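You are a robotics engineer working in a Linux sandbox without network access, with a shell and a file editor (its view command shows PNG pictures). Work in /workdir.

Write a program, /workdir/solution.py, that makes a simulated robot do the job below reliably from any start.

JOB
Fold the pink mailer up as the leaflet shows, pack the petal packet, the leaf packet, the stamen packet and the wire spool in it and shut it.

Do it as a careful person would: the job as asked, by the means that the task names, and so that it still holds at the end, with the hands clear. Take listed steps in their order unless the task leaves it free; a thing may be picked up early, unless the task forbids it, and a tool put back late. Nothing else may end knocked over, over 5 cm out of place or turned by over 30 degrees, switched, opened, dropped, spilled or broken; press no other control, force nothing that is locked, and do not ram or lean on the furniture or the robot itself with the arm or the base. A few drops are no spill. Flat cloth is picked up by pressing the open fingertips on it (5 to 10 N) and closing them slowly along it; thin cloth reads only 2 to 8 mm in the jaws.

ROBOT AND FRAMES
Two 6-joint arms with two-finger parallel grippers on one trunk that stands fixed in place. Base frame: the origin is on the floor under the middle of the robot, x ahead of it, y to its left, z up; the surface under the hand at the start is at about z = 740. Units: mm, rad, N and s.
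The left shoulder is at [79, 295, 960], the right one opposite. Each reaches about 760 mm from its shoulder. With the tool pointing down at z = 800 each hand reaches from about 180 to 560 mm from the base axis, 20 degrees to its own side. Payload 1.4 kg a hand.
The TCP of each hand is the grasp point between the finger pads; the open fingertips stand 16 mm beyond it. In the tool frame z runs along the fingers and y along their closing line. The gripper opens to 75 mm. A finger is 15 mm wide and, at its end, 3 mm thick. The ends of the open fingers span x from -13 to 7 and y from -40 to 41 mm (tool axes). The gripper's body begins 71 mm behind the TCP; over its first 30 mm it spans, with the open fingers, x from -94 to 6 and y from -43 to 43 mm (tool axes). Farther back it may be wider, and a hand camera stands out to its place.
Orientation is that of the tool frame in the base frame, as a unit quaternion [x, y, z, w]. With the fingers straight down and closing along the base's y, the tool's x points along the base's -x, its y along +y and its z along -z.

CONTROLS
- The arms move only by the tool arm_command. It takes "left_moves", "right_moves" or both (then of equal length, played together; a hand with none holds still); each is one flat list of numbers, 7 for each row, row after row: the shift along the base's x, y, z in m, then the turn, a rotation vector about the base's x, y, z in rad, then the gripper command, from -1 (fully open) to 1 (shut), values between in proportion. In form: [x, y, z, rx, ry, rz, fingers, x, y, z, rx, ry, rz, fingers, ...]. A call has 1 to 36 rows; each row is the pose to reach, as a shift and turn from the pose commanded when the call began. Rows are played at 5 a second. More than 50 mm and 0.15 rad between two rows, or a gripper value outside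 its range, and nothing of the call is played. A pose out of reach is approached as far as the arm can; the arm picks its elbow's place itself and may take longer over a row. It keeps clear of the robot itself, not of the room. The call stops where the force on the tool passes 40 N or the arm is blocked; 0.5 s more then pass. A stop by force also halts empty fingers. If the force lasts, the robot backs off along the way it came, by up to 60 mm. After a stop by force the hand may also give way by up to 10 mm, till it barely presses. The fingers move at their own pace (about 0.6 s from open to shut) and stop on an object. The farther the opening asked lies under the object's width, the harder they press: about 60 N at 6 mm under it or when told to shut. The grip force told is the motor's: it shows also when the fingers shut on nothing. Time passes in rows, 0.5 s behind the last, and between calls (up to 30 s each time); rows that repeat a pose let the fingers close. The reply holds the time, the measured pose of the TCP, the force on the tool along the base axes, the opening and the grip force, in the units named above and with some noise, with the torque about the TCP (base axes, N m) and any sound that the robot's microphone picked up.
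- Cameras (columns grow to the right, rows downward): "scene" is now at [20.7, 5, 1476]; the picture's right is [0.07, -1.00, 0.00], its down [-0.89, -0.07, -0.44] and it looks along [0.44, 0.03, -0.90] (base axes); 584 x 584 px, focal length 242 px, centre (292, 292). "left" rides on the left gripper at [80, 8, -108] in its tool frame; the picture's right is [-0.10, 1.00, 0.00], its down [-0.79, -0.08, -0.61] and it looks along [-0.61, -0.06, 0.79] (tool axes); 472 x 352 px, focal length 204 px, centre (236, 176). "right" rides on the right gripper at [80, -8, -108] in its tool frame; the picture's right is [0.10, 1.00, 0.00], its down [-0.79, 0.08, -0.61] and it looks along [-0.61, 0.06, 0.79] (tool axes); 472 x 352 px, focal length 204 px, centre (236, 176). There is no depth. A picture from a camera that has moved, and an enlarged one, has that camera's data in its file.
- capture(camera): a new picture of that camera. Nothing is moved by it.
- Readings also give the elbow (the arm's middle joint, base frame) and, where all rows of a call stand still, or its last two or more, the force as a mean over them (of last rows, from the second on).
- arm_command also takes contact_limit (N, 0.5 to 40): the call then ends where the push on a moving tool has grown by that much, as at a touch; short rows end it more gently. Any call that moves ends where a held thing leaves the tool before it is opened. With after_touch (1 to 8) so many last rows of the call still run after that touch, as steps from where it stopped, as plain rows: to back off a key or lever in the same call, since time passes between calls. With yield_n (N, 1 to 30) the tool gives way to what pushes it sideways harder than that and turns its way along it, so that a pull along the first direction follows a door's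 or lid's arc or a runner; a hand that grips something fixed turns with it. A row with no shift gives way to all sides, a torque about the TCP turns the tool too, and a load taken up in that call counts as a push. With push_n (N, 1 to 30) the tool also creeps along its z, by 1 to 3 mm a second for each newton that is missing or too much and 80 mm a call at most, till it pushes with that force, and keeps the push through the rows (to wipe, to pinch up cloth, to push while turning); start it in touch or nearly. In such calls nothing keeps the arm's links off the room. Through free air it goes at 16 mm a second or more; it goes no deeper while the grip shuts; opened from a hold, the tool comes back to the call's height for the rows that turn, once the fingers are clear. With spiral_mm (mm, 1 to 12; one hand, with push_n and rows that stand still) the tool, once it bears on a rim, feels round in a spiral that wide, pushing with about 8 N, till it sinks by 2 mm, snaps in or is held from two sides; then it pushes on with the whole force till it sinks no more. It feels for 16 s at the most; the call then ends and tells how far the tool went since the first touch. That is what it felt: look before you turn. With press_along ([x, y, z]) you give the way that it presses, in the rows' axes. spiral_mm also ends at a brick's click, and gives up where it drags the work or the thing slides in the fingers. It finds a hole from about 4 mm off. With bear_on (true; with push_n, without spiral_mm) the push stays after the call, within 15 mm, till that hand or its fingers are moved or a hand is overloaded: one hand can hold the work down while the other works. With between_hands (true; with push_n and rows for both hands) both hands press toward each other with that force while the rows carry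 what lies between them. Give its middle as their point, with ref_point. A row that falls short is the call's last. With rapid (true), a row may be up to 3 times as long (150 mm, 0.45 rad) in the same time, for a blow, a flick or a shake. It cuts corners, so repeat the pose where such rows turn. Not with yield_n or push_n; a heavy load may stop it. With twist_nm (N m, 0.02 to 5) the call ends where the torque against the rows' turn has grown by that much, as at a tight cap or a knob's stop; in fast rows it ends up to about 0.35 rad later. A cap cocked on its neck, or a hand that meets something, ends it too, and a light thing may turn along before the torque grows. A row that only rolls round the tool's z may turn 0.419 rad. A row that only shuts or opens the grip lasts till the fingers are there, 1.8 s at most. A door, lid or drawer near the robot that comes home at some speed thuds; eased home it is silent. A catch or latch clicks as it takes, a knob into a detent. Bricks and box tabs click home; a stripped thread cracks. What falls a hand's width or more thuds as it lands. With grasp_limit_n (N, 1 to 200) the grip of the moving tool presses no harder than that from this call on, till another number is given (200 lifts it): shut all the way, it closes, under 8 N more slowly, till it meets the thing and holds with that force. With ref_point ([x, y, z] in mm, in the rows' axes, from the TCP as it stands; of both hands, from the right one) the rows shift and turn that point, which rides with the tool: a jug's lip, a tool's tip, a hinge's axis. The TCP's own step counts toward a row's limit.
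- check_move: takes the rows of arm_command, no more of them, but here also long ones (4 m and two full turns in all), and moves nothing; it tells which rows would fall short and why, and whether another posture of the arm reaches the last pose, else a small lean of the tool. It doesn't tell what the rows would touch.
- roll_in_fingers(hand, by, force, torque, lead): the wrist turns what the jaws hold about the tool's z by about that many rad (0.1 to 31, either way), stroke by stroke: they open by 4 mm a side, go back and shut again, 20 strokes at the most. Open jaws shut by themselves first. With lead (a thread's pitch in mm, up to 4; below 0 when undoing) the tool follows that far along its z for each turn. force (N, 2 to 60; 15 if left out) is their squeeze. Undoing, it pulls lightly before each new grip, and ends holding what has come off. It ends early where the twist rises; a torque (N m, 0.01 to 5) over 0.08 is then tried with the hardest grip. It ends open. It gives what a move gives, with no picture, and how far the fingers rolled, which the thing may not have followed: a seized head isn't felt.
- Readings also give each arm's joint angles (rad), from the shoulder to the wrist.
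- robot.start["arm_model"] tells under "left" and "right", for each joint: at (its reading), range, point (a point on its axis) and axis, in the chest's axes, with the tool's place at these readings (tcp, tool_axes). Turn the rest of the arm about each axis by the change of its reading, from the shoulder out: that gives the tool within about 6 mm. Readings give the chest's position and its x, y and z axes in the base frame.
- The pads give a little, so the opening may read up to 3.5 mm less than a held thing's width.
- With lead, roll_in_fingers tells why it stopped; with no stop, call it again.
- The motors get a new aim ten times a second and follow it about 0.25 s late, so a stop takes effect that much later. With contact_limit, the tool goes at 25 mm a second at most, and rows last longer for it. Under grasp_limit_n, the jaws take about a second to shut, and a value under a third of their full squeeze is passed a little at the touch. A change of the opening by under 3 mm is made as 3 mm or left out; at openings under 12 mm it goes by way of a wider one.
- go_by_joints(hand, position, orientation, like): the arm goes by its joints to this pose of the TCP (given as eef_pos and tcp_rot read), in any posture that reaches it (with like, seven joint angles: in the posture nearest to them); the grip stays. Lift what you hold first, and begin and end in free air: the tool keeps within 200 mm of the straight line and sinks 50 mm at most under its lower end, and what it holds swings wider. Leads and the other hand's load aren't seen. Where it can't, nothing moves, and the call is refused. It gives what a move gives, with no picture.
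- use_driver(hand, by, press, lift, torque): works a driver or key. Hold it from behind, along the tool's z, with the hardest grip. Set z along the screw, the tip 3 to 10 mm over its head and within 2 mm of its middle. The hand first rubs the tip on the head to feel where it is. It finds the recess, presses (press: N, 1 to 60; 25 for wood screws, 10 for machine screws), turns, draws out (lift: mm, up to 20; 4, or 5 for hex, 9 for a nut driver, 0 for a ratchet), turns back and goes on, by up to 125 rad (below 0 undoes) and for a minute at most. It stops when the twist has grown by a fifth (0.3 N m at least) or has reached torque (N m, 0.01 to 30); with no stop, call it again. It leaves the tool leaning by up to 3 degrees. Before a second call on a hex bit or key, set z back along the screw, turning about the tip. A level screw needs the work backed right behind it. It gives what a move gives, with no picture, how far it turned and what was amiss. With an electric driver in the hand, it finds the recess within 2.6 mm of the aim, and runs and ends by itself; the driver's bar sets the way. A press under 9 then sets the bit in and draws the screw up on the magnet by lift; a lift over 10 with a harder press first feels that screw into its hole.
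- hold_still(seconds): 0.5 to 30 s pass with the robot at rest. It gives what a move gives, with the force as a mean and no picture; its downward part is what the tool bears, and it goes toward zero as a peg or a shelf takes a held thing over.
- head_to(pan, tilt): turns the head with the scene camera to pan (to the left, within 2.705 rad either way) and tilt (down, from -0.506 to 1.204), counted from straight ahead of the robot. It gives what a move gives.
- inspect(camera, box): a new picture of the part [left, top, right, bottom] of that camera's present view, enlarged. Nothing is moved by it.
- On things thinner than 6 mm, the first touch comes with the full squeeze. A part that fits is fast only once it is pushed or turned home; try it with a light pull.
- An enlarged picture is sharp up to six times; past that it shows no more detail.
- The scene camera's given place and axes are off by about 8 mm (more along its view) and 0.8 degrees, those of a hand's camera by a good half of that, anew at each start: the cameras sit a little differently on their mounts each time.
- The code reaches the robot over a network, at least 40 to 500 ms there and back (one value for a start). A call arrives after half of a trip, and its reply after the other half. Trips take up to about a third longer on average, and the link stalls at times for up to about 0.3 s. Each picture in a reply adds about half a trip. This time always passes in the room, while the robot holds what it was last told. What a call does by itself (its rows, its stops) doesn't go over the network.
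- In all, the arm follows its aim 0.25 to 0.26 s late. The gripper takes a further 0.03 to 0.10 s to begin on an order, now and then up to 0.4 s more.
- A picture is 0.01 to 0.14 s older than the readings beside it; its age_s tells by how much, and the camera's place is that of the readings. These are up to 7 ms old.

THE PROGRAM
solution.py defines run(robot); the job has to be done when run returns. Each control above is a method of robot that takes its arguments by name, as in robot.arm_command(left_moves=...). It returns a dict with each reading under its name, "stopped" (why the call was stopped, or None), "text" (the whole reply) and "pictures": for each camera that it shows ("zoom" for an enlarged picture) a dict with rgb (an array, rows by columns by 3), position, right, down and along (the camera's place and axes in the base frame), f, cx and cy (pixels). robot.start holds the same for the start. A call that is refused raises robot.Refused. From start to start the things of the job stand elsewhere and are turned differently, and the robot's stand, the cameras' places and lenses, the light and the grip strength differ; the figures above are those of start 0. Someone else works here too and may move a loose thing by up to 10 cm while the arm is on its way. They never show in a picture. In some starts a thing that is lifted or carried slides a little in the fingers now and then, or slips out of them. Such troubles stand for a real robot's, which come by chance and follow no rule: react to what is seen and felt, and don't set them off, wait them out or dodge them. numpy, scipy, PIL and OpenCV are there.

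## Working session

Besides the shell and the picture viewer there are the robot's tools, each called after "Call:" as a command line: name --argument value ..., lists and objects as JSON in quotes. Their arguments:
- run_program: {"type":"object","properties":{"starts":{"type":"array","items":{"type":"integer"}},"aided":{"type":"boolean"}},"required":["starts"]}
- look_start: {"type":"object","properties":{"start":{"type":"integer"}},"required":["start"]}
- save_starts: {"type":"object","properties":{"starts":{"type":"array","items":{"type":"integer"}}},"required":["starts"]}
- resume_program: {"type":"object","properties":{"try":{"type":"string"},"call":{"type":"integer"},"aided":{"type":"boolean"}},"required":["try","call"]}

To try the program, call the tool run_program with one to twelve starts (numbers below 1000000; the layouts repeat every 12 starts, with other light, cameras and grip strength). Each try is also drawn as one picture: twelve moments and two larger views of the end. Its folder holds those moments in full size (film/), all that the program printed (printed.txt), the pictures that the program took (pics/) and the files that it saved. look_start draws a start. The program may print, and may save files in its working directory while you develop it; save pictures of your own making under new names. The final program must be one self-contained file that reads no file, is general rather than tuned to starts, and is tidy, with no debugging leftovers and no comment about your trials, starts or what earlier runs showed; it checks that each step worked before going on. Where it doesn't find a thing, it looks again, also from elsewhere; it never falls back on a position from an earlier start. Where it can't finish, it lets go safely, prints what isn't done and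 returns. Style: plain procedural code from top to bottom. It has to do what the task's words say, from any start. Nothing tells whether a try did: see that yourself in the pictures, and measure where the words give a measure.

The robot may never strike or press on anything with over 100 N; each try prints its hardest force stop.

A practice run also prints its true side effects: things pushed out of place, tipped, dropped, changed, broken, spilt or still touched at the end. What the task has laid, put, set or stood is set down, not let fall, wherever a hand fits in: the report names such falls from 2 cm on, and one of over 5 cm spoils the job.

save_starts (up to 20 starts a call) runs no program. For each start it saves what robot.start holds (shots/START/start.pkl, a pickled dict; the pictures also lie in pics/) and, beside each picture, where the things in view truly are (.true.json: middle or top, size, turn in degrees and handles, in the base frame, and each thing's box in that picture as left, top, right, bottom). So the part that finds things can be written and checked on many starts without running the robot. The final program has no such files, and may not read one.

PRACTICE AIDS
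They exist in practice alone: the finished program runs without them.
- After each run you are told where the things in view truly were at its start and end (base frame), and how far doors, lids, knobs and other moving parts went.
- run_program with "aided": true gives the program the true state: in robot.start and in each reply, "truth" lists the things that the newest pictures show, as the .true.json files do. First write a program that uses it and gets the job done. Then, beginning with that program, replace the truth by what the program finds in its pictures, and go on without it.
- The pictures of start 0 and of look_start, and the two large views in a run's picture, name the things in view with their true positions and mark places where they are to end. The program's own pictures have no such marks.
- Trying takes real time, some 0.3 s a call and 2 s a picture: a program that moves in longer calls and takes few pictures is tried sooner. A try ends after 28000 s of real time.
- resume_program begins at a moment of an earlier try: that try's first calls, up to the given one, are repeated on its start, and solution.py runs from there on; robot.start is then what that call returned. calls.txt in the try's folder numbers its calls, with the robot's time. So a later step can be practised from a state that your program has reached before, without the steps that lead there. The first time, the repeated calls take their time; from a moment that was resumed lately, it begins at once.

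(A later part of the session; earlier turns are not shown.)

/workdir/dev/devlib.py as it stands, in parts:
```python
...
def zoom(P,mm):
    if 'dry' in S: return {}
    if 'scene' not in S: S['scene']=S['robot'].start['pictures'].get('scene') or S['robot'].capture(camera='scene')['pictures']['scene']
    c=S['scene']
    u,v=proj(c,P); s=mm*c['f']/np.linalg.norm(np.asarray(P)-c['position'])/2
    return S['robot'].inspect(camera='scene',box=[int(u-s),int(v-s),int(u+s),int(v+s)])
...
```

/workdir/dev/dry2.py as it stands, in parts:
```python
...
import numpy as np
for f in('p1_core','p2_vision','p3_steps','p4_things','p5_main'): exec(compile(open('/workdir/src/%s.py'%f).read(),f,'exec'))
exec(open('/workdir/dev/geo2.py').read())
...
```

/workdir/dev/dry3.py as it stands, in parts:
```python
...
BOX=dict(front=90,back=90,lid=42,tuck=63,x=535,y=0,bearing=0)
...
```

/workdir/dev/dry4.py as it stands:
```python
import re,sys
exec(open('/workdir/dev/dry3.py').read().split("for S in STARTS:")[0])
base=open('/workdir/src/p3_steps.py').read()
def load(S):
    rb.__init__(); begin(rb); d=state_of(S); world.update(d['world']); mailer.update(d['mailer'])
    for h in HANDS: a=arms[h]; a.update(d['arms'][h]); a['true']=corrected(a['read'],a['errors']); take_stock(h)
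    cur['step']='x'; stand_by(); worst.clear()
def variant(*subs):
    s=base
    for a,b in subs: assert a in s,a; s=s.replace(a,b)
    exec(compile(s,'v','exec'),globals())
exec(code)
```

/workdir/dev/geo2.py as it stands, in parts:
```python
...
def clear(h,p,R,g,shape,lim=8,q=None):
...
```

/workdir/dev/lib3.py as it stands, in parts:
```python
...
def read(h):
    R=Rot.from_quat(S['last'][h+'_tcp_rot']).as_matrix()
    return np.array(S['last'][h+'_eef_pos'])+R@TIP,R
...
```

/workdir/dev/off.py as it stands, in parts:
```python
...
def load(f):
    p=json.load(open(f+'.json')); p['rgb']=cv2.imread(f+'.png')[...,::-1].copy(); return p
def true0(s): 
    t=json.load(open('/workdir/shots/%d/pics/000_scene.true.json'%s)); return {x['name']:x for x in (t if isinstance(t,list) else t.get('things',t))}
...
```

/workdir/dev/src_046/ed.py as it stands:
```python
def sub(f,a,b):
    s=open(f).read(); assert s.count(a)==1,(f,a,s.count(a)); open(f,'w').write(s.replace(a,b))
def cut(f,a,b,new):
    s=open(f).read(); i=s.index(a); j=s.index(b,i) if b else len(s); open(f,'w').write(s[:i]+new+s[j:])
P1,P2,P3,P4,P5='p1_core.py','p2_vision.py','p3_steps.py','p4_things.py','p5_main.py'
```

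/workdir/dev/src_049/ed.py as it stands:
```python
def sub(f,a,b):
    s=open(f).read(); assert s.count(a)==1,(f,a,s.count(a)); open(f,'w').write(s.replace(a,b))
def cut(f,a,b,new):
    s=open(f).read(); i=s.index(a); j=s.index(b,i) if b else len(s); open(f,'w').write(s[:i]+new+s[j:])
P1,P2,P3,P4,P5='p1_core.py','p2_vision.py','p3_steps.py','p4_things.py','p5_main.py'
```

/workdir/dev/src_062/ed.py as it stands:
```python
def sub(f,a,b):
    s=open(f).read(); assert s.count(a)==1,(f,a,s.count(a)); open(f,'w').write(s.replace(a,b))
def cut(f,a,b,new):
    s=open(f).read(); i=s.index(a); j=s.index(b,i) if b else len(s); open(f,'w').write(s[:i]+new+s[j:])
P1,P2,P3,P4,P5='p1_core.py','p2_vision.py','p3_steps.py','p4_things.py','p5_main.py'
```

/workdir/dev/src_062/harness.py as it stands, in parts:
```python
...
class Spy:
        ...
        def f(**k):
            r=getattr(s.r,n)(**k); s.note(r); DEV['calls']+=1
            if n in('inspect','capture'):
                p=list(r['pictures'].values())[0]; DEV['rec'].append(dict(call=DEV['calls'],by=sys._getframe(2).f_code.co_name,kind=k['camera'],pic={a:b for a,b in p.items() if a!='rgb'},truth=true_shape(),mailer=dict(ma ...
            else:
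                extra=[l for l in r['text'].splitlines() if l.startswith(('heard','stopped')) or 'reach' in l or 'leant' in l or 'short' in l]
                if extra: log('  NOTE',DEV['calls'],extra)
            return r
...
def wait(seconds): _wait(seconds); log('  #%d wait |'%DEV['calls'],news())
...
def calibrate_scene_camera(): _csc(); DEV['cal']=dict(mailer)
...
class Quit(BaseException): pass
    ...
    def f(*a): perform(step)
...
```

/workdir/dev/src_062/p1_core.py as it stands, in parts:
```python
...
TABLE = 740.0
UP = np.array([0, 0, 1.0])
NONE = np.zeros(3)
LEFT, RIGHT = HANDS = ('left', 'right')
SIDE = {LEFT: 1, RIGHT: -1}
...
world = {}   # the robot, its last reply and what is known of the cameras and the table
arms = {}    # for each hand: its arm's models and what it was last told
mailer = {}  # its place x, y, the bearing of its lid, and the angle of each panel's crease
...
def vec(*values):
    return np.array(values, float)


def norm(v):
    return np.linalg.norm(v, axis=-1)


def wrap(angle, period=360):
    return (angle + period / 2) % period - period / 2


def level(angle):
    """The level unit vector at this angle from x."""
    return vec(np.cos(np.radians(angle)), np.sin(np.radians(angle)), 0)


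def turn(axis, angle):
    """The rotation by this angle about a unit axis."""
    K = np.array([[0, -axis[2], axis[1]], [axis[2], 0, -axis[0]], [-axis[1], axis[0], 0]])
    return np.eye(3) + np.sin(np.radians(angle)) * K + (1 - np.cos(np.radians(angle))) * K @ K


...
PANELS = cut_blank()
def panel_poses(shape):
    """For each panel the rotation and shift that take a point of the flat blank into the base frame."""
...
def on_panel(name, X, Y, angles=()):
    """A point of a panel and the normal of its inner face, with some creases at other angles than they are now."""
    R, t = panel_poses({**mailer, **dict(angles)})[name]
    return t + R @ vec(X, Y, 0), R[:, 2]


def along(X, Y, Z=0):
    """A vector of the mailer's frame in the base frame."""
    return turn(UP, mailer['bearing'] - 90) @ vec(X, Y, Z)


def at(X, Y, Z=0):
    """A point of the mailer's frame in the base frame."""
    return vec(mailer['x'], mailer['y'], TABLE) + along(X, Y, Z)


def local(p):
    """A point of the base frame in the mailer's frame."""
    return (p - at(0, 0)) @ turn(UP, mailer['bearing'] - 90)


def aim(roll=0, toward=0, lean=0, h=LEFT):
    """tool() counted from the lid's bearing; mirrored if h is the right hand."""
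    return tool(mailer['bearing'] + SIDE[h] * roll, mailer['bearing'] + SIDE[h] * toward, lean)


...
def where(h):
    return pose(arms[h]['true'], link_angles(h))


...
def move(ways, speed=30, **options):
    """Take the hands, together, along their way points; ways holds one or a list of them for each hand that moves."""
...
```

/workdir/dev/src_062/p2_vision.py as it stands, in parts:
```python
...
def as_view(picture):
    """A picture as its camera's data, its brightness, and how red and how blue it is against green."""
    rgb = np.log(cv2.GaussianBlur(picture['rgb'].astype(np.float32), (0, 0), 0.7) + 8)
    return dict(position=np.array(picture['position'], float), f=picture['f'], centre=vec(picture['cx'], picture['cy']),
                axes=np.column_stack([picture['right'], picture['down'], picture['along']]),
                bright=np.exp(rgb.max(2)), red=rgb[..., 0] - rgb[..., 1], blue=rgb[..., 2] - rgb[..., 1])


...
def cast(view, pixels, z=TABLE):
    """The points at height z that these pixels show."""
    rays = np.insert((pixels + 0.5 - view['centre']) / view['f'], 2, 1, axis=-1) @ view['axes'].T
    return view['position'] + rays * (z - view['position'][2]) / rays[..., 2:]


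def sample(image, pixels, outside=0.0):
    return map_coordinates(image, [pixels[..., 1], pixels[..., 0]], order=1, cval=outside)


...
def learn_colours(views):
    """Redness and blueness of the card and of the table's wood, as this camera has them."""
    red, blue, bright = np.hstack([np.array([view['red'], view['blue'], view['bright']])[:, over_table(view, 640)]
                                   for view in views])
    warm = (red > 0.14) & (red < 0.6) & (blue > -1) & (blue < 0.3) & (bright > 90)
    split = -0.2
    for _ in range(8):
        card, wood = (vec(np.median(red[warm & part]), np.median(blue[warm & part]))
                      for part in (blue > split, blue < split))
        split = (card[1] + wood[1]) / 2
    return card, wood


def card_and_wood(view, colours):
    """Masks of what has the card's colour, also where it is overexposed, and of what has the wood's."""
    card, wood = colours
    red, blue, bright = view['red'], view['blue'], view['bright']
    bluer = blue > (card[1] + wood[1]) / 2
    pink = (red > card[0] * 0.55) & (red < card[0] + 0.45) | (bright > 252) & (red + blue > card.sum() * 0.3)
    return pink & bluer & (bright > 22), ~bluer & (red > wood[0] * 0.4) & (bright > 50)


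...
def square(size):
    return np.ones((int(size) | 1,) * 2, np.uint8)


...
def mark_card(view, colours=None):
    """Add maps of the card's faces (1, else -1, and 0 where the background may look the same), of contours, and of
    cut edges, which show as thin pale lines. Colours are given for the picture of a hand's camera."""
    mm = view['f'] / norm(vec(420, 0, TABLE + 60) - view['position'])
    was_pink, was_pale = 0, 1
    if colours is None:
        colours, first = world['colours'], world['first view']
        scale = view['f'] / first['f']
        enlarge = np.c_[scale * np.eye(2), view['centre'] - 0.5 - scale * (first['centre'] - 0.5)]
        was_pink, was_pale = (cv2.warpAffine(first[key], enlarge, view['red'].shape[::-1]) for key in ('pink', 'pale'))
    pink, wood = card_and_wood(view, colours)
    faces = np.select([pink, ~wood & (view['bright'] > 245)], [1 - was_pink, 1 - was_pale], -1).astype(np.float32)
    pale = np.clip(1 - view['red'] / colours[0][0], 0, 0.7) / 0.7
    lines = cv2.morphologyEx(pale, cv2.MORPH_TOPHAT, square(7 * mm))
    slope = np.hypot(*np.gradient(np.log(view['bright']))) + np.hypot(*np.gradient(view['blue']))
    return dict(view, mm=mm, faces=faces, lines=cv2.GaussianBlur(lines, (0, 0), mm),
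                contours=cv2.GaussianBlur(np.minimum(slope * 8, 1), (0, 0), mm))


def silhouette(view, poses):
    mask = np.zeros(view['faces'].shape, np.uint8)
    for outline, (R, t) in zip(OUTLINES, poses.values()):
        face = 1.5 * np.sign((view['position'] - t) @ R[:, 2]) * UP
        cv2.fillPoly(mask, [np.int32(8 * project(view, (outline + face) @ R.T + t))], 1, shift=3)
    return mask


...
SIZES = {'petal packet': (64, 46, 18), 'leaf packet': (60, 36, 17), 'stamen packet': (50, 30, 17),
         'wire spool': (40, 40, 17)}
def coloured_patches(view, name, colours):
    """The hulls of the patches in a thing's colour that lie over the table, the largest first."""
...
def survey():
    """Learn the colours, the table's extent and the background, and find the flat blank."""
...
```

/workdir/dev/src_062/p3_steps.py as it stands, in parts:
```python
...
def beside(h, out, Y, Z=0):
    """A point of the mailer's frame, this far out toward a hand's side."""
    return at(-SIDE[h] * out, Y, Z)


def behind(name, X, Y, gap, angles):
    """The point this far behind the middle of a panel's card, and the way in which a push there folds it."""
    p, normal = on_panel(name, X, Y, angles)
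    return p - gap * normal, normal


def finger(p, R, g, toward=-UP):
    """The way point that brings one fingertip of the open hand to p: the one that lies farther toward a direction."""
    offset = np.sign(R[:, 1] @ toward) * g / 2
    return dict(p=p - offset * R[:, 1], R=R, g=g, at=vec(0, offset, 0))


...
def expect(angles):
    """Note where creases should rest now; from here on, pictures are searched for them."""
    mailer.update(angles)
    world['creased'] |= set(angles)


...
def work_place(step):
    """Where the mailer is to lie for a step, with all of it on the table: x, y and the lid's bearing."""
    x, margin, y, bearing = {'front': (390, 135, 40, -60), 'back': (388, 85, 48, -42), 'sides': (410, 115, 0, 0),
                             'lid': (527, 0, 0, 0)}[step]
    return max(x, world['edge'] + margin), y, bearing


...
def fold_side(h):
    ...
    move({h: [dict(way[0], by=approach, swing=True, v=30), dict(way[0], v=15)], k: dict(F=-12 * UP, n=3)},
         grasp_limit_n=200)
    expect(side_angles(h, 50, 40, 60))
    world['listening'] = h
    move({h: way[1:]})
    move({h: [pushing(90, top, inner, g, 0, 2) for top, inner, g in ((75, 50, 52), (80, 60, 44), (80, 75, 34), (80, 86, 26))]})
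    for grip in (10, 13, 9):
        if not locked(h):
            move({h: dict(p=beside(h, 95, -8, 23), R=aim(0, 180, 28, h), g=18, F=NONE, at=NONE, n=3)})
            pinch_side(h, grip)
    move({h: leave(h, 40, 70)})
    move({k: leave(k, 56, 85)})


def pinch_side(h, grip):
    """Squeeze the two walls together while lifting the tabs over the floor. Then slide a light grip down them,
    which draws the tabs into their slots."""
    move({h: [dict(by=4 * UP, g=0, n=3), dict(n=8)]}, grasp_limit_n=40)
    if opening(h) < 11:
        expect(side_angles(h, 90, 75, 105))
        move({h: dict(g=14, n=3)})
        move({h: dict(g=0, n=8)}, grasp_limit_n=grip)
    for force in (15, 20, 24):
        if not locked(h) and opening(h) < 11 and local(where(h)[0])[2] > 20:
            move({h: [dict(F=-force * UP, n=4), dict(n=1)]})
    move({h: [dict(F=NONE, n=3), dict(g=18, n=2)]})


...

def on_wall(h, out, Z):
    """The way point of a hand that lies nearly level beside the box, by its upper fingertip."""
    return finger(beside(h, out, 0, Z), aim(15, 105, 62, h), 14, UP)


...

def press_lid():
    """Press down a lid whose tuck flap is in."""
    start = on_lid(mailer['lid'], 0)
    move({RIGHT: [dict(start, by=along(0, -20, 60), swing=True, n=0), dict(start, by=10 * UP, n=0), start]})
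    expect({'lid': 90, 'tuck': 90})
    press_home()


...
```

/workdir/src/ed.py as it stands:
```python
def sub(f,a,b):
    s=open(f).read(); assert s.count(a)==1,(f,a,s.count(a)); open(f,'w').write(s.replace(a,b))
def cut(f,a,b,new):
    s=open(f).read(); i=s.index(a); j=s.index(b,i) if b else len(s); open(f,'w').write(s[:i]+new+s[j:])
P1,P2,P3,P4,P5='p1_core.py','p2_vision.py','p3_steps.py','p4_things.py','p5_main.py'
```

View /workdir/v.png

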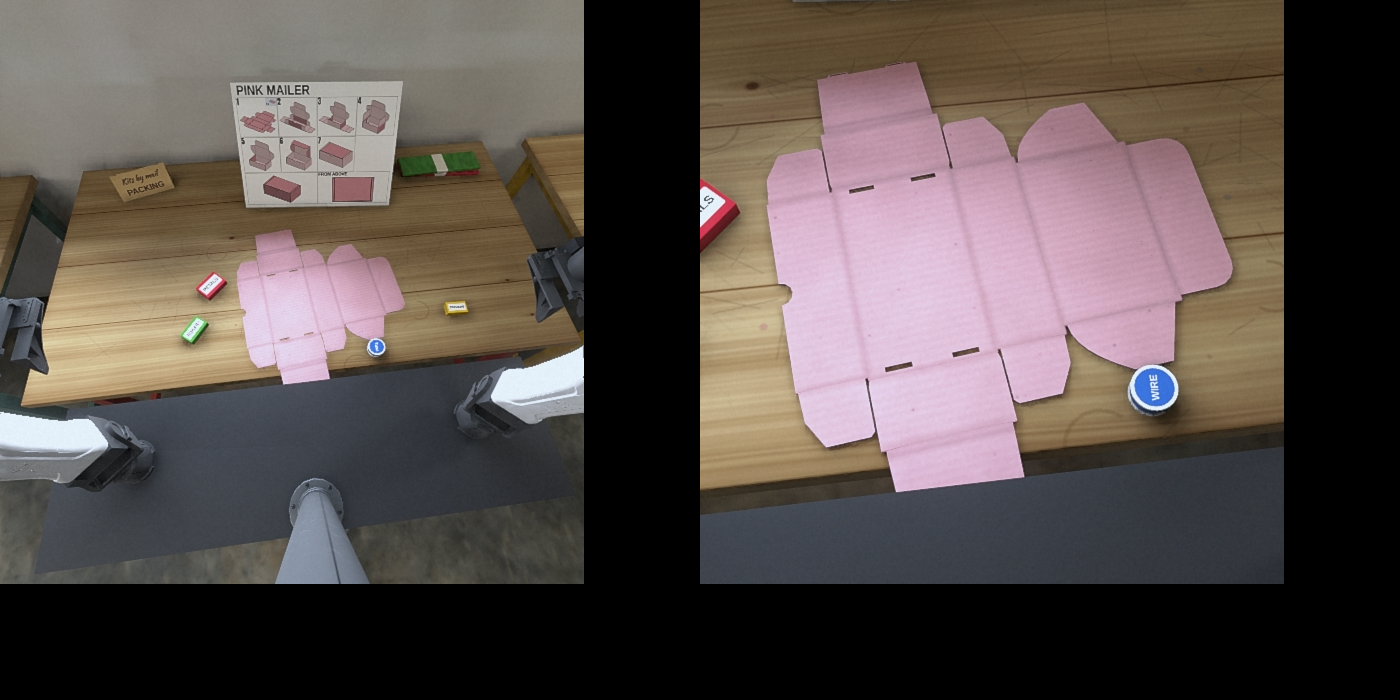

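```bash
cd /workdir; cat > dev/c25.py <<'EOF'
exec(open('/workdir/dev/off.py').read())
run=sys.argv[1]; files=sorted(glob.glob('/workdir/runs/%s/pics/*zoom.json'%run),key=lambda f:int(f.split('/')[-1].split('_')[0]))
world['scene errors']=np.zeros(6)
table_view=lambda: as_view(load(files[0][:-5])); mailer_view=lambda: as_view(load(files[1][:-5]))
survey(); print(world['colours'],world['edge'],mailer['x'],mailer['y'],mailer['bearing'])
_f=fit_outline
def fit_outline(v,p,s):
    e,sh=_f(v,p,s); print(e[:3],np.degrees(e[3:6]),e[6:],sh)
    im=cv2.imread(files[1][:-5]+'.png'); im=cv2.resize(im,None,fx=2,fy=2)
    for q in p(e)[0]: cv2.circle(im,(int(2*q[0]+1),int(2*q[1]+1)),2,(0,255,0) if sample(v[0]['sure'],q[None])[0]>.5 else (0,0,255),-1)
    m=np.uint8(np.clip(128+40*v[0]['outside'],0,255)); m[v[0]['sure']<.5]//=2
    cv2.imwrite('/workdir/v.png',np.hstack([cv2.resize(im,(800,800),interpolation=cv2.INTER_AREA),cv2.cvtColor(cv2.resize(m,(800,800)),cv2.COLOR_GRAY2BGR)])); return e,sh
try: calibrate_scene_camera()
except Setback as e: print(e)
EOF
python3 dev/c25.py 062_start25
```

```text
(array([0.2, 0.1]), array([ 0.2, -0.3])) 375 381.8007757281931 -118.8113488603468 54.0
[-0.1  5.8  3.4] [ 1.  -0.1  0.3] [-20.   31.8  -1.4] 0.05828220858895705
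the flat mailer was not found
```

View /workdir/v.png

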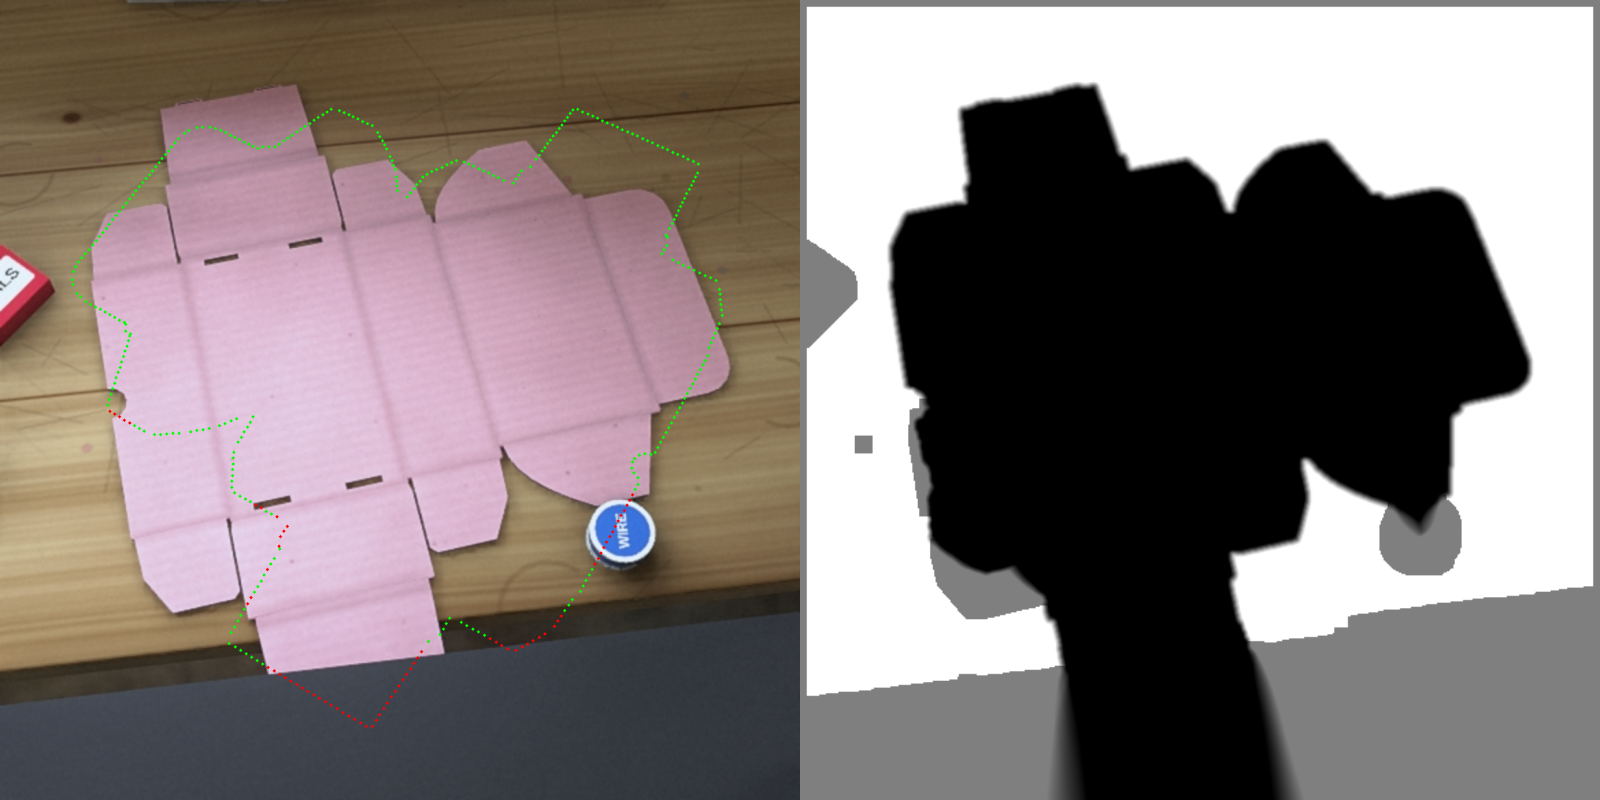

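Call:
save_starts --starts '[100,101,102,103,104,105,106,107,108,109,110,111,112,113,114,115,116,117,118,119]'

```text
shots/100: start.pkl, pics/000_scene.true.json, pics/000_right.true.json, pics/000_left.true.json
shots/101: start.pkl, pics/000_scene.true.json, pics/000_right.true.json, pics/000_left.true.json
shots/102: start.pkl, pics/000_scene.true.json, pics/000_right.true.json, pics/000_left.true.json
shots/103: start.pkl, pics/000_scene.true.json, pics/000_right.true.json, pics/000_left.true.json
shots/104: start.pkl, pics/000_scene.true.json, pics/000_right.true.json, pics/000_left.true.json
shots/105: start.pkl, pics/000_scene.true.json, pics/000_right.true.json, pics/000_left.true.json
shots/106: start.pkl, pics/000_scene.true.json, pics/000_right.true.json, pics/000_left.true.json
shots/107: start.pkl, pics/000_scene.true.json, pics/000_right.true.json, pics/000_left.true.json
shots/108: start.pkl, pics/000_scene.true.json, pics/000_right.true.json, pics/000_left.true.json
shots/109: start.pkl, pics/000_scene.true.json, pics/000_right.true.json, pics/000_left.true.json
shots/110: start.pkl, pics/000_scene.true.json, pics/000_right.true.json, pics/000_left.true.json
shots/111: start.pkl, pics/000_scene.true.json, pics/000_right.true.json, pics/000_left.true.json
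shots/112: start.pkl, pics/000_scene.true.json, pics/000_right.true.json, pics/000_left.true.json
shots/113: start.pkl, pics/000_scene.true.json, pics/000_right.true.json, pics/000_left.true.json
shots/114: start.pkl, pics/000_scene.true.json, pics/000_right.true.json, pics/000_left.true.json
shots/115: start.pkl, pics/000_scene.true.json, pics/000_right.true.json, pics/000_left.true.json
shots/116: start.pkl, pics/000_scene.true.json, pics/000_right.true.json, pics/000_left.true.json
shots/117: start.pkl, pics/000_scene.true.json, pics/000_right.true.json, pics/000_left.true.json
shots/118: start.pkl, pics/000_scene.true.json, pics/000_right.true.json, pics/000_left.true.json
shots/119: start.pkl, pics/000_scene.true.json, pics/000_right.true.json, pics/000_left.true.json
```

```bash
cd /workdir; ls shots | wc -l; ls shots | tr '\n' ' '; ls shots/100/pics
```

```text
32
0 1 10 100 101 102 103 104 105 106 107 108 109 11 110 111 112 113 114 115 116 117 118 119 2 3 4 5 6 7 8 9 000_left.json
000_left.png
000_left.true.json
000_right.json
000_right.png
000_right.true.json
000_scene.json
000_scene.png
000_scene.true.json
```

Call:
save_starts --starts '[120,121,122,123,124,125,126,127,128,129,130,131,132,133,134,135,136,137,138,139]'

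```text
shots/120: start.pkl, pics/000_scene.true.json, pics/000_right.true.json, pics/000_left.true.json
shots/121: start.pkl, pics/000_scene.true.json, pics/000_right.true.json, pics/000_left.true.json
shots/122: start.pkl, pics/000_scene.true.json, pics/000_right.true.json, pics/000_left.true.json
shots/123: start.pkl, pics/000_scene.true.json, pics/000_right.true.json, pics/000_left.true.json
shots/124: start.pkl, pics/000_scene.true.json, pics/000_right.true.json, pics/000_left.true.json
shots/125: start.pkl, pics/000_scene.true.json, pics/000_right.true.json, pics/000_left.true.json
shots/126: start.pkl, pics/000_scene.true.json, pics/000_right.true.json, pics/000_left.true.json
shots/127: start.pkl, pics/000_scene.true.json, pics/000_right.true.json, pics/000_left.true.json
shots/128: start.pkl, pics/000_scene.true.json, pics/000_right.true.json, pics/000_left.true.json
shots/129: start.pkl, pics/000_scene.true.json, pics/000_right.true.json, pics/000_left.true.json
shots/130: start.pkl, pics/000_scene.true.json, pics/000_right.true.json, pics/000_left.true.json
shots/131: start.pkl, pics/000_scene.true.json, pics/000_right.true.json, pics/000_left.true.json
shots/132: start.pkl, pics/000_scene.true.json, pics/000_right.true.json, pics/000_left.true.json
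shots/133: start.pkl, pics/000_scene.true.json, pics/000_right.true.json, pics/000_left.true.json
shots/134: start.pkl, pics/000_scene.true.json, pics/000_right.true.json, pics/000_left.true.json
shots/135: start.pkl, pics/000_scene.true.json, pics/000_right.true.json, pics/000_left.true.json
shots/136: start.pkl, pics/000_scene.true.json, pics/000_right.true.json, pics/000_left.true.json
shots/137: start.pkl, pics/000_scene.true.json, pics/000_right.true.json, pics/000_left.true.json
shots/138: start.pkl, pics/000_scene.true.json, pics/000_right.true.json, pics/000_left.true.json
shots/139: start.pkl, pics/000_scene.true.json, pics/000_right.true.json, pics/000_left.true.json
```

Call:
save_starts --starts '[140,141,142,143,144,145,146,147,148,149,150,151,152,153,154,155,156,157,158,25]'

```text
shots/140: start.pkl, pics/000_scene.true.json, pics/000_right.true.json, pics/000_left.true.json
shots/141: start.pkl, pics/000_scene.true.json, pics/000_right.true.json, pics/000_left.true.json
shots/142: start.pkl, pics/000_scene.true.json, pics/000_right.true.json, pics/000_left.true.json
shots/143: start.pkl, pics/000_scene.true.json, pics/000_right.true.json, pics/000_left.true.json
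shots/144: start.pkl, pics/000_scene.true.json, pics/000_right.true.json, pics/000_left.true.json
shots/145: start.pkl, pics/000_scene.true.json, pics/000_right.true.json, pics/000_left.true.json
shots/146: start.pkl, pics/000_scene.true.json, pics/000_right.true.json, pics/000_left.true.json
shots/147: start.pkl, pics/000_scene.true.json, pics/000_right.true.json, pics/000_left.true.json
shots/148: start.pkl, pics/000_scene.true.json, pics/000_right.true.json, pics/000_left.true.json
shots/149: start.pkl, pics/000_scene.true.json, pics/000_right.true.json, pics/000_left.true.json
shots/150: start.pkl, pics/000_scene.true.json, pics/000_right.true.json, pics/000_left.true.json
shots/151: start.pkl, pics/000_scene.true.json, pics/000_right.true.json, pics/000_left.true.json
shots/152: start.pkl, pics/000_scene.true.json, pics/000_right.true.json, pics/000_left.true.json
shots/153: start.pkl, pics/000_scene.true.json, pics/000_right.true.json, pics/000_left.true.json
shots/154: start.pkl, pics/000_scene.true.json, pics/000_right.true.json, pics/000_left.true.json
shots/155: start.pkl, pics/000_scene.true.json, pics/000_right.true.json, pics/000_left.true.json
shots/156: start.pkl, pics/000_scene.true.json, pics/000_right.true.json, pics/000_left.true.json
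shots/157: start.pkl, pics/000_scene.true.json, pics/000_right.true.json, pics/000_left.true.json
shots/158: start.pkl, pics/000_scene.true.json, pics/000_right.true.json, pics/000_left.true.json
shots/25: start.pkl, pics/000_scene.true.json, pics/000_right.true.json, pics/000_left.true.json
```

```bash
cd /workdir; nproc; cat > dev/col.py <<'EOF'
# colour statistics of card and wood over the saved starts, by the true pose
exec(open('/workdir/dev/off.py').read())
S=sorted(int(s.split('/')[-1]) for s in glob.glob('/workdir/shots/*'))
def flat(t): m=t['pink mailer']; return dict({n:0 for n in PANELS if n!='floor'},x=m['centre'][0],y=m['centre'][1],bearing=wrap(m['yaw']+90))
rows=[]
for s in S:
    v=as_view(load('/workdir/shots/%d/pics/000_scene'%s)); t=true0(s)
    if 'pink mailer' not in t: continue
    v['faces']=v['red']; m=silhouette(v,panel_poses(flat(t))); inner=cv2.erode(m,square(13))>0
    c,w=learn_colours([v]); pink,wood=card_and_wood(v,(c,w))
    use=inner&(v['red']+v['blue']>0.1)&(v['bright']>100)
    rows.append((pink[use].mean(),s,c,w,np.percentile(v['red'][use],[2,50,98]),np.percentile(v['blue'][use],[2,50,98]),np.percentile(v['bright'][use],[2,50,98])))
np.set_printoptions(precision=2)
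for r in sorted(rows,key=lambda r:r[0])[:14]: print('%.3f'%r[0],*r[1:])
print('card red',np.percentile([r[2][0] for r in rows],[0,10,50,90,100]),'blue',np.percentile([r[2][1] for r in rows],[0,10,50,90,100]))
print('wood red',np.percentile([r[3][0] for r in rows],[0,10,50,90,100]),'blue',np.percentile([r[3][1] for r in rows],[0,10,50,90,100]))
EOF
python3 dev/col.py
```

```text
2
0.757 25 [0.2  0.11] [ 0.17 -0.32] [0.08 0.15 0.24] [0.09 0.11 0.13] [149.05 228.88 240.86]
0.984 123 [0.2  0.03] [ 0.19 -0.4 ] [0.1  0.17 0.26] [0.01 0.03 0.04] [205.98 249.9  255.26]
0.992 122 [0.35 0.02] [ 0.28 -0.39] [0.27 0.35 0.39] [-0.01  0.02  0.03] [148.05 201.39 219.78]
0.992 158 [0.25 0.09] [ 0.18 -0.34] [0.19 0.25 0.32] [0.04 0.09 0.11] [134.3  179.43 197.09]
0.997 154 [ 0.32 -0.01] [ 0.26 -0.43] [0.25 0.32 0.36] [-0.04 -0.    0.01] [138.42 227.82 244.1 ]
0.997 102 [0.26 0.06] [ 0.19 -0.38] [0.2  0.26 0.28] [0.   0.06 0.07] [136.58 201.84 231.  ]
0.997 143 [0.32 0.04] [ 0.25 -0.39] [0.28 0.32 0.35] [0.01 0.04 0.07] [172.35 229.14 243.35]
0.997 153 [0.19 0.12] [ 0.18 -0.36] [0.15 0.18 0.23] [0.09 0.13 0.14] [167.43 215.01 230.84]
0.997 100 [ 0.29 -0.01] [ 0.22 -0.42] [0.21 0.3  0.34] [-0.05 -0.01  0.01] [123.51 203.11 218.59]
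0.998 127 [0.25 0.07] [ 0.17 -0.32] [0.24 0.25 0.27] [0.05 0.08 0.08] [199.75 224.62 233.11]
0.998 2 [ 0.25 -0.01] [ 0.21 -0.41] [0.16 0.24 0.33] [-0.04 -0.01  0.  ] [227.75 261.95 262.97]
0.998 146 [0.32 0.05] [ 0.21 -0.31] [0.28 0.32 0.35] [0.01 0.05 0.08] [152.95 178.22 188.4 ]
0.998 113 [0.26 0.07] [ 0.22 -0.36] [0.23 0.26 0.3 ] [0.04 0.07 0.08] [185.94 237.39 248.05]
0.999 121 [0.25 0.08] [ 0.19 -0.36] [0.21 0.25 0.27] [0.05 0.08 0.1 ] [165.96 206.8  219.34]
card red [0.19 0.25 0.31 0.35 0.41] blue [-0.08 -0.04  0.02  0.08  0.12]
wood red [0.16 0.18 0.23 0.27 0.35] blue [-0.5  -0.45 -0.39 -0.34 -0.3 ]
```

```bash
cd /workdir; cat > dev/col2.py <<'EOF'
exec(open('/workdir/dev/off.py').read())
S=sorted(int(s.split('/')[-1]) for s in glob.glob('/workdir/shots/*'))
def flat(t): m=t['pink mailer']; return dict({n:0 for n in PANELS if n!='floor'},x=m['centre'][0],y=m['centre'][1],bearing=wrap(m['yaw']+90))
rows=[]
for s in S:
    v=as_view(load('/workdir/shots/%d/pics/000_scene'%s)); t=true0(s)
    if 'pink mailer' not in t: continue
    v['faces']=v['red']; m=silhouette(v,panel_poses(flat(t))); inner=cv2.erode(m,square(13))>0
    use=inner&(v['red']+v['blue']>0.12)&(v['bright']>100)
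    c=vec(np.median(v['red'][use]),np.median(v['blue'][use])); lo=np.percentile(v['red'][use],3)
    arm=(v['bright']>150)&(v['bright']<250)&(np.indices(m.shape)[0]>330)&(v['blue']>c[1]-.15)&(cv2.dilate(m,square(15))==0)
    rows.append((s,*c,lo,*np.percentile(v['red'][arm],[50,90]),np.median(v['blue'][arm]),np.median(v['bright'][use])))
rows=np.array(rows); np.set_printoptions(precision=2)
o=rows[np.argsort(rows[:,1])]; print('s cardR cardB lowR whiteR whiteR90 whiteB bright'); print(o[:9]); print(o[-6:])
print('card-white',np.percentile(rows[:,1]-rows[:,4],[0,10,50,90,100]),'card-low',np.percentile(rows[:,1]-rows[:,3],[0,10,50,90,100]),'bright',np.percentile(rows[:,7],[0,10,50,90,100]))
EOF
python3 dev/col2.py
```

```text
s cardR cardB lowR whiteR whiteR90 whiteB bright
[[ 25.     0.15   0.11   0.08  -0.07  -0.02   0.1  228.9 ]
 [123.     0.17   0.03   0.1   -0.04   0.01  -0.   249.91]
 [153.     0.18   0.13   0.15  -0.12  -0.05   0.12 215.02]
 [106.     0.22   0.09   0.2   -0.05  -0.04   0.02 183.93]
 [  0.     0.22   0.07   0.2   -0.01   0.     0.   248.05]
 [  2.     0.24  -0.01   0.17   0.07   0.09  -0.1  261.95]
 [110.     0.24   0.08   0.23  -0.06  -0.02   0.07 206.27]
 [121.     0.25   0.08   0.21  -0.06   0.02   0.05 206.8 ]
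 [158.     0.25   0.09   0.22  -0.05  -0.01   0.06 179.45]]
[[  7.     0.36  -0.08   0.34   0.06   0.07  -0.12 202.31]
 [130.     0.36  -0.04   0.31   0.03   0.05  -0.04 151.71]
 [  1.     0.38  -0.03   0.36   0.16   0.17  -0.14 231.67]
 [142.     0.38  -0.06   0.33   0.1    0.1   -0.13 193.64]
 [107.     0.41  -0.03   0.35   0.03   0.08   0.02 161.4 ]
 [157.     0.41  -0.03   0.38   0.14   0.16  -0.1  219.69]]
card-white [0.17 0.24 0.28 0.31 0.38] card-low [0.01 0.02 0.03 0.06 0.07] bright [149.03 175.28 206.53 247.34 261.96]
```

```bash
cd /workdir/src; python3 - <<'EOF'
from ed import *
sub(P2,"warm = (red > 0.14) & (red < 0.6)","warm = (red + np.maximum(blue, 0) > 0.14) & (red < 0.6)")
sub(P2,"""    pink = (red > card[0] * 0.55) & (red < card[0] + 0.45) | (bright > 252) & (red + blue > card.sum() * 0.3)
""","""    pink = (red > min(card[0] * 0.55, card[0] - 0.125)) & (red < card[0] + 0.45)
    pink |= (bright > 252) & (red + blue > card.sum() * 0.3)
""")
sub(P2,"pale = np.clip(1 - view['red'] / colours[0][0], 0, 0.7) / 0.7","pale = np.clip((colours[0][0] - view['red']) / max(0.7 * colours[0][0], 0.17), 0, 1)")
EOF
cd ..; cat > dev/c26.py <<'EOF'
exec(open('/workdir/dev/off.py').read())
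_f=fit_outline
def fit_outline(v,p,s):
    e,sh=_f(v,p,s); world['sh']=sh; return e,sh
for run in sys.argv[1:]:
    files=sorted(glob.glob('/workdir/runs/%s/pics/*zoom.json'%run),key=lambda f:int(f.split('/')[-1].split('_')[0]))
    world['scene errors']=np.zeros(6); t=true0(int(run.split('start')[1])%12)['pink mailer']
    table_view=lambda: as_view(load(files[0][:-5])); mailer_view=lambda: as_view(load(files[1][:-5]))
    survey()
    try: calibrate_scene_camera()
    except Setback as e: print(e)
    print(run,np.round(world['colours'],2).ravel().tolist(),world['edge'],vec(mailer['x']-t['centre'][0],mailer['y']-t['centre'][1],wrap(mailer['bearing']-t['yaw']-90)),'%.2f'%world['sh'])
EOF
(python3 dev/c26.py 062_start2{4,5,6,7,8,9} 049_start1{2,3,4} > /tmp/a.txt &  python3 dev/c26.py 062_start3{0,1,2,3,4,5} 049_start2{1,2,3} > /tmp/b.txt; wait); cat /tmp/a.txt /tmp/b.txt
cat > dev/c27.py <<'EOF'
# survey and things on the start pictures (arms in the way, not enlarged)
exec(open('/workdir/dev/off.py').read())
for s in map(int,sys.argv[1:]):
    v=as_view(load('/workdir/shots/%d/pics/000_scene'%s)); t=true0(s); world['scene errors']=np.zeros(6); table_view=lambda: dict(v)
    survey(); m=t['pink mailer']; e=vec(mailer['x']-m['centre'][0],mailer['y']-m['centre'][1],wrap(mailer['bearing']-m['yaw']-90))
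    miss=[n for n in SIZES if n in t and not any(norm(cast(v,h[:,0],TABLE+10).mean(0)[:2]-t[n]['centre'][:2])<35 for h in coloured_patches(v,n,world['colours']))]
    if norm(e[:2])>30 or abs(e[2])>5 or miss: print(s,e,world['edge'],miss)
EOF
(python3 dev/c27.py 25 $(seq 100 128) > /tmp/a.txt & python3 dev/c27.py $(seq 129 158) > /tmp/b.txt; wait); cat /tmp/a.txt /tmp/b.txt
```

```text
062_start24 [0.24, 0.09, 0.18, -0.35] 210 [-9.  -4.6  0.4] 0.96
062_start25 [0.17, 0.11, 0.18, -0.32] 205 [ -6.8 -14.3  -0.6] 0.94
062_start26 [0.3, 0.01, 0.22, -0.42] 205 [-4.7 10.5  0.5] 0.92
062_start27 [0.35, 0.02, 0.28, -0.4] 210 [2.1 5.9 0.3] 0.93
062_start28 [0.35, 0.04, 0.26, -0.37] 255 [ 5.2 -6.1 -0.8] 0.95
062_start29 [0.29, 0.02, 0.21, -0.39] 200 [-5.6 -2.6 -0.4] 0.95
049_start12 [0.3, -0.0, 0.24, -0.43] 215 [11.7 -1.2  0.4] 0.96
049_start13 [0.35, -0.02, 0.28, -0.45] 200 [-6.3 -8.4 -0.3] 0.97
049_start14 [0.28, 0.05, 0.2, -0.36] 210 [9.6 6.5 0.2] 0.94
062_start30 [0.28, 0.03, 0.22, -0.37] 295 [ 4.4  4.2 -0.1] 0.96
062_start31 [0.36, -0.01, 0.26, -0.41] 280 [-20.3  -3.5  -0.2] 0.96
062_start32 [0.38, -0.03, 0.27, -0.43] 195 [ 0.8 -3.8 -0.4] 0.98
062_start33 [0.28, 0.08, 0.22, -0.32] 220 [-3.8 -8.1  0.7] 0.94
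062_start34 [0.29, 0.04, 0.27, -0.44] 205 [-1.  -6.   0.8] 0.96
062_start35 [0.35, -0.02, 0.25, -0.4] 210 [-10.    4.9   0.9] 0.96
049_start21 [0.37, -0.02, 0.27, -0.42] 195 [-15.1 -13.1   0. ] 0.95
049_start22 [0.32, 0.02, 0.3, -0.43] 220 [-2.8 -5.7  0. ] 0.94
049_start23 [0.27, 0.06, 0.21, -0.36] 210 [ -0.7 -13.3  -0.1] 0.98
100 [ -7.8 -52.9   9. ] 250 ['stamen packet']
101 [0.9 6.7 0. ] 210 ['leaf packet', 'wire spool']
102 [-36.6 -65.7  24. ] 280 ['leaf packet', 'stamen packet']
103 [12.1 10.5  0. ] 305 ['wire spool']
104 [ 5.1  2.9 -1.5] 190 ['leaf packet']
107 [-10.8   7.4   0. ] 190 ['stamen packet']
112 [ 5.  -1.2  0.5] 265 ['leaf packet', 'stamen packet']
113 [-19.2   1.1   0. ] 190 ['stamen packet', 'wire spool']
114 [-24.3 -51.3  18.8] 295 []
115 [-13.7   6.6   0.5] 285 ['leaf packet', 'wire spool']
116 [ 2.5 -3.4 -1. ] 190 ['leaf packet']
117 [-45.9   0.9  13.2] 195 []
119 [4.6 3.7 0. ] 205 ['stamen packet']
122 [-150.3   -2.9  151. ] 195 []
125 [4.  2.1 1. ] 210 ['leaf packet', 'wire spool']
128 [20.8  4.1 -2.5] 200 ['stamen packet']
133 [-17.5   3.7  -1. ] 190 ['stamen packet']
135 [3.9 5.9 1. ] 210 ['stamen packet', 'wire spool']
136 [ 3.4 12.   0. ] 265 ['leaf packet']
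137 [-10.9  17.3   0. ] 200 ['stamen packet']
140 [-7.7 -3.3 -0.5] 180 ['leaf packet']
141 [-18.1 -18.1   1. ] 190 ['petal packet']
147 [-1.3 10.7  0. ] 205 ['stamen packet']
148 [-16.4   7.4   0. ] 245 ['stamen packet']
149 [ 88.  -51.6 110. ] 210 []
150 [  1.7 -95.5  27.8] 310 []
156 [-3.6 -8.8  0.2] 205 ['leaf packet']
158 [-16.3 -24.4  -8.8] 190 ['petal packet', 'stamen packet']
```

```bash
cd /workdir/src; python3 - <<'EOF'
from ed import *
sub(P3,"""            move({h: dict(p=beside(h, 95, -8, 23), R=aim(0, 180, 28, h), g=18, F=NONE, at=NONE, n=3)})
            pinch_side(h, grip)""","""            pinch_side(h, grip)""")
sub(P3,"""    move({h: [dict(by=4 * UP, g=0, n=3), dict(n=8)]}, grasp_limit_n=40)""","""    move({h: [dict(p=beside(h, 95, -8, 23), R=aim(0, 180, 28, h), g=18, F=NONE, at=NONE, n=3),
              dict(by=4 * UP, g=0, n=3), dict(n=8)]}, grasp_limit_n=40)""")
cut(P3,"def on_wall(h, out, Z):","def press_lid():",'''def on_wall(h, out, Z, g=13):
    """The way point of a hand that lies nearly level beside the box, by its upper fingertip."""
    return finger(beside(h, out, 0, Z), aim(15, 105, 62, h), g, UP)


def pin_walls(hands, out, force):
    """Bring the jaws astride the outer top edge of side walls, and press down there."""
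    Z = 72 - 2 * (world['tries']['pin'] % 3)
    move({h: [dict(on_wall(h, 150, 85, 17), swing=True), dict(on_wall(h, 106, Z, 17), v=20)] for h in hands},
         grasp_limit_n=200)
    move({h: [dict(by=UP * (arms[h]['p'] - where(h)[0]), n=2), dict(by=along((106 - out) * SIDE[h], 0), n=4),
              dict(on_wall(h, out, 66), n=3), dict(F=-force * UP, n=5)] for h in hands})


def unpin(h):
    return [dict(F=NONE, n=4), dict(by=along(-45 * SIDE[h], 0, 25))]


def as_told(h, tolerance=10):
    return norm(where(h)[0] - arms[h]['p']) < tolerance


def draw_box():
    """Press lightly on both side walls and draw the box to where the hands can shut it."""
    pin_walls(HANDS, 91, 4)
    before = at(0, 0)
    mailer.update(zip(('x', 'y', 'bearing'), work_place('lid')))
    drag = 2.2 * (at(0, 0) - before) / (norm(at(0, 0) - before) + 1)
    move({h: [dict(F=drag - 4 * UP, n=1), dict(on_wall(h, 91, 66), n=10), dict(n=2), *unpin(h)] for h in HANDS})


def from_front(lean):
    R = aim(90, 180, lean)
    return turn(R[:, 1] * np.sign(R[2, 1]), 15) @ R


def on_lid(lid, force, g=60):
    """The way point of the right hand's upper finger on the lid."""
    p, normal = behind('lid', -15, 209, 2.5, {'lid': lid})
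    return dict(finger(p, from_front(30), g, UP), F=normal * force, n=3)


def tuck_in():
    """Pin the box, push the tuck flap in behind the front wall with one finger and lower the lid with the other."""
    def on_tuck(lid, tuck, gap=0, g=50, lowering=0):
        p, normal = on_panel('tuck', -20, 263, {'lid': lid, 'tuck': tuck})
        moment = 164 * np.clip(np.radians(tuck - rest + 22), 0, 0.58 + 0.004 * tuck) * (tuck > rest)
        down, back, _ = level(min(tuck + lid - 90, 55))
        return dict(finger(p - normal * (gap + 3 + 3 * max(0, -normal[2] - 0.6)), from_front(48), g), n=3,
                    F=moment / 34 * along(0, back, -down) + lowering * along(0, -0.67, -0.74))

    lid, rest, peak = mailer['lid'], mailer['tuck'], min(116 + 6 * world['tries']['lift_lid',], 128)
    pin_walls([LEFT], 87, 15)
    if not as_told(LEFT):
        world['tries']['pin'] += 1
        move({LEFT: unpin(LEFT)})
        return
    move({RIGHT: [dict(on_tuck(lid, rest, 50), swing=True, n=0), dict(on_tuck(lid, rest, 8), v=20, n=0)]})
    move({RIGHT: [on_tuck(*stage) for stage in ((lid, rest), (lid + 1, 80), (lid + 2, 92), (46, 104), (47, peak))]})
    move({RIGHT: [on_tuck(lid, tuck, 0, 34, lowering) for lid, tuck, lowering in (
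        (49, peak, 0.5), (55, peak, 1), (62, peak - 2, 1.5), (68, peak - 4, 1.5))]})
    if as_told(LEFT) and local(where(RIGHT)[0])[2] < 104:
        move({RIGHT: [dict(on_lid(69, 3, 36), n=4), on_lid(71, 3)]})
        move({RIGHT: on_lid(82, 3)})
        if as_told(RIGHT, 15):
            expect({'lid': 90, 'tuck': 90})
            move({LEFT: unpin(LEFT)})
            press_home()
            return
    else:
        move({RIGHT: on_tuck(45, 95)})
    move({RIGHT: [on_tuck(45, 65, 15), on_tuck(45, 65, 60)]})
    move({LEFT: unpin(LEFT)})


def press_home():
    move({RIGHT: [on_lid(90, 3.5), on_lid(92, 7)]})
    wait(5)
    move({RIGHT: [dict(F=NONE, n=3), dict(by=along(0, -10, 15), v=5), dict(by=along(30, -10, 70))]})


''')
EOF
cd ..; sed -i "s/for f in('p1_core'/for f in('p1_core'/" dev/dry2.py; cat > /tmp/c.txt <<'EOF'
for S in (13,17,21):
  for x,y,b in ((535,0,0),(560,0,0),(550,25,8),(550,-25,-8),(550,25,-8),(550,-25,8),(500,0,0),(480,0,0),(490,25,8),(490,-25,-8),(490,25,-8),(490,-25,8),(460,0,0)):
    load(S); mailer.update(BOX,x=x,y=y,bearing=b); world['tries'].clear()
    try: tuck_in()
    except Setback as e: print(e)
    print(S,x,y,b,{k:v for k,v in worst.items() if 'plate' in k or 'j3' in k or 'UNR' in k or 'hands' in k or (x,y)==(535,0)})
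EOF
time python3 dev/dry4.py "$(cat /tmp/c.txt)" 2>&1 | cut -c1-250
```

```text
13 535 0 0 {}
13 560 0 0 {}
13 550 25 8 {}
13 550 -25 -8 {}
13 550 25 -8 {'pin_walls:3 l j3': np.float64(0.58), 'tuck_in:24 l j3': np.float64(0.74)}
13 550 -25 8 {}
13 500 0 0 {}
13 480 0 0 {}
13 490 25 8 {}
13 490 -25 -8 {}
13 490 25 -8 {}
13 490 -25 8 {}
13 460 0 0 {}
17 535 0 0 {}
17 560 0 0 {}
17 550 25 8 {}
17 550 -25 -8 {'pin_walls:3 l j3': np.float64(0.44), 'pin_walls:5 l j3': np.float64(0.72), 'tuck_in:24 l j3': np.float64(0.59)}
17 550 25 -8 {'pin_walls:3 l j3': np.float64(0.3), 'pin_walls:5 l j3': np.float64(0.59), 'tuck_in:24 l j3': np.float64(0.3)}
17 550 -25 8 {}
17 500 0 0 {}
17 480 0 0 {}
17 490 25 8 {}
17 490 -25 -8 {}
17 490 25 -8 {}
17 490 -25 8 {}
17 460 0 0 {}
21 535 0 0 {}
21 560 0 0 {}
21 550 25 8 {}
21 550 -25 -8 {'pin_walls:3 l j3': np.float64(0.3), 'pin_walls:5 l j3': np.float64(0.51), 'tuck_in:24 l j3': np.float64(0.3)}
21 550 25 -8 {'l UNREACH pin_walls:3': (5, 0, 0), 'pin_walls:3 l j3': np.float64(0.3), 'pin_walls:5 l j3': np.float64(0.3), 'tuck_in:24 l j3': np.float64(0.3)}
21 550 -25 8 {}
21 500 0 0 {}
21 480 0 0 {}
21 490 25 8 {}
21 490 -25 -8 {}
21 490 25 -8 {}
21 490 -25 8 {}
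21 460 0 0 {}
real	0m34.594s
user	0m34.242s
sys	0m0.120s
```

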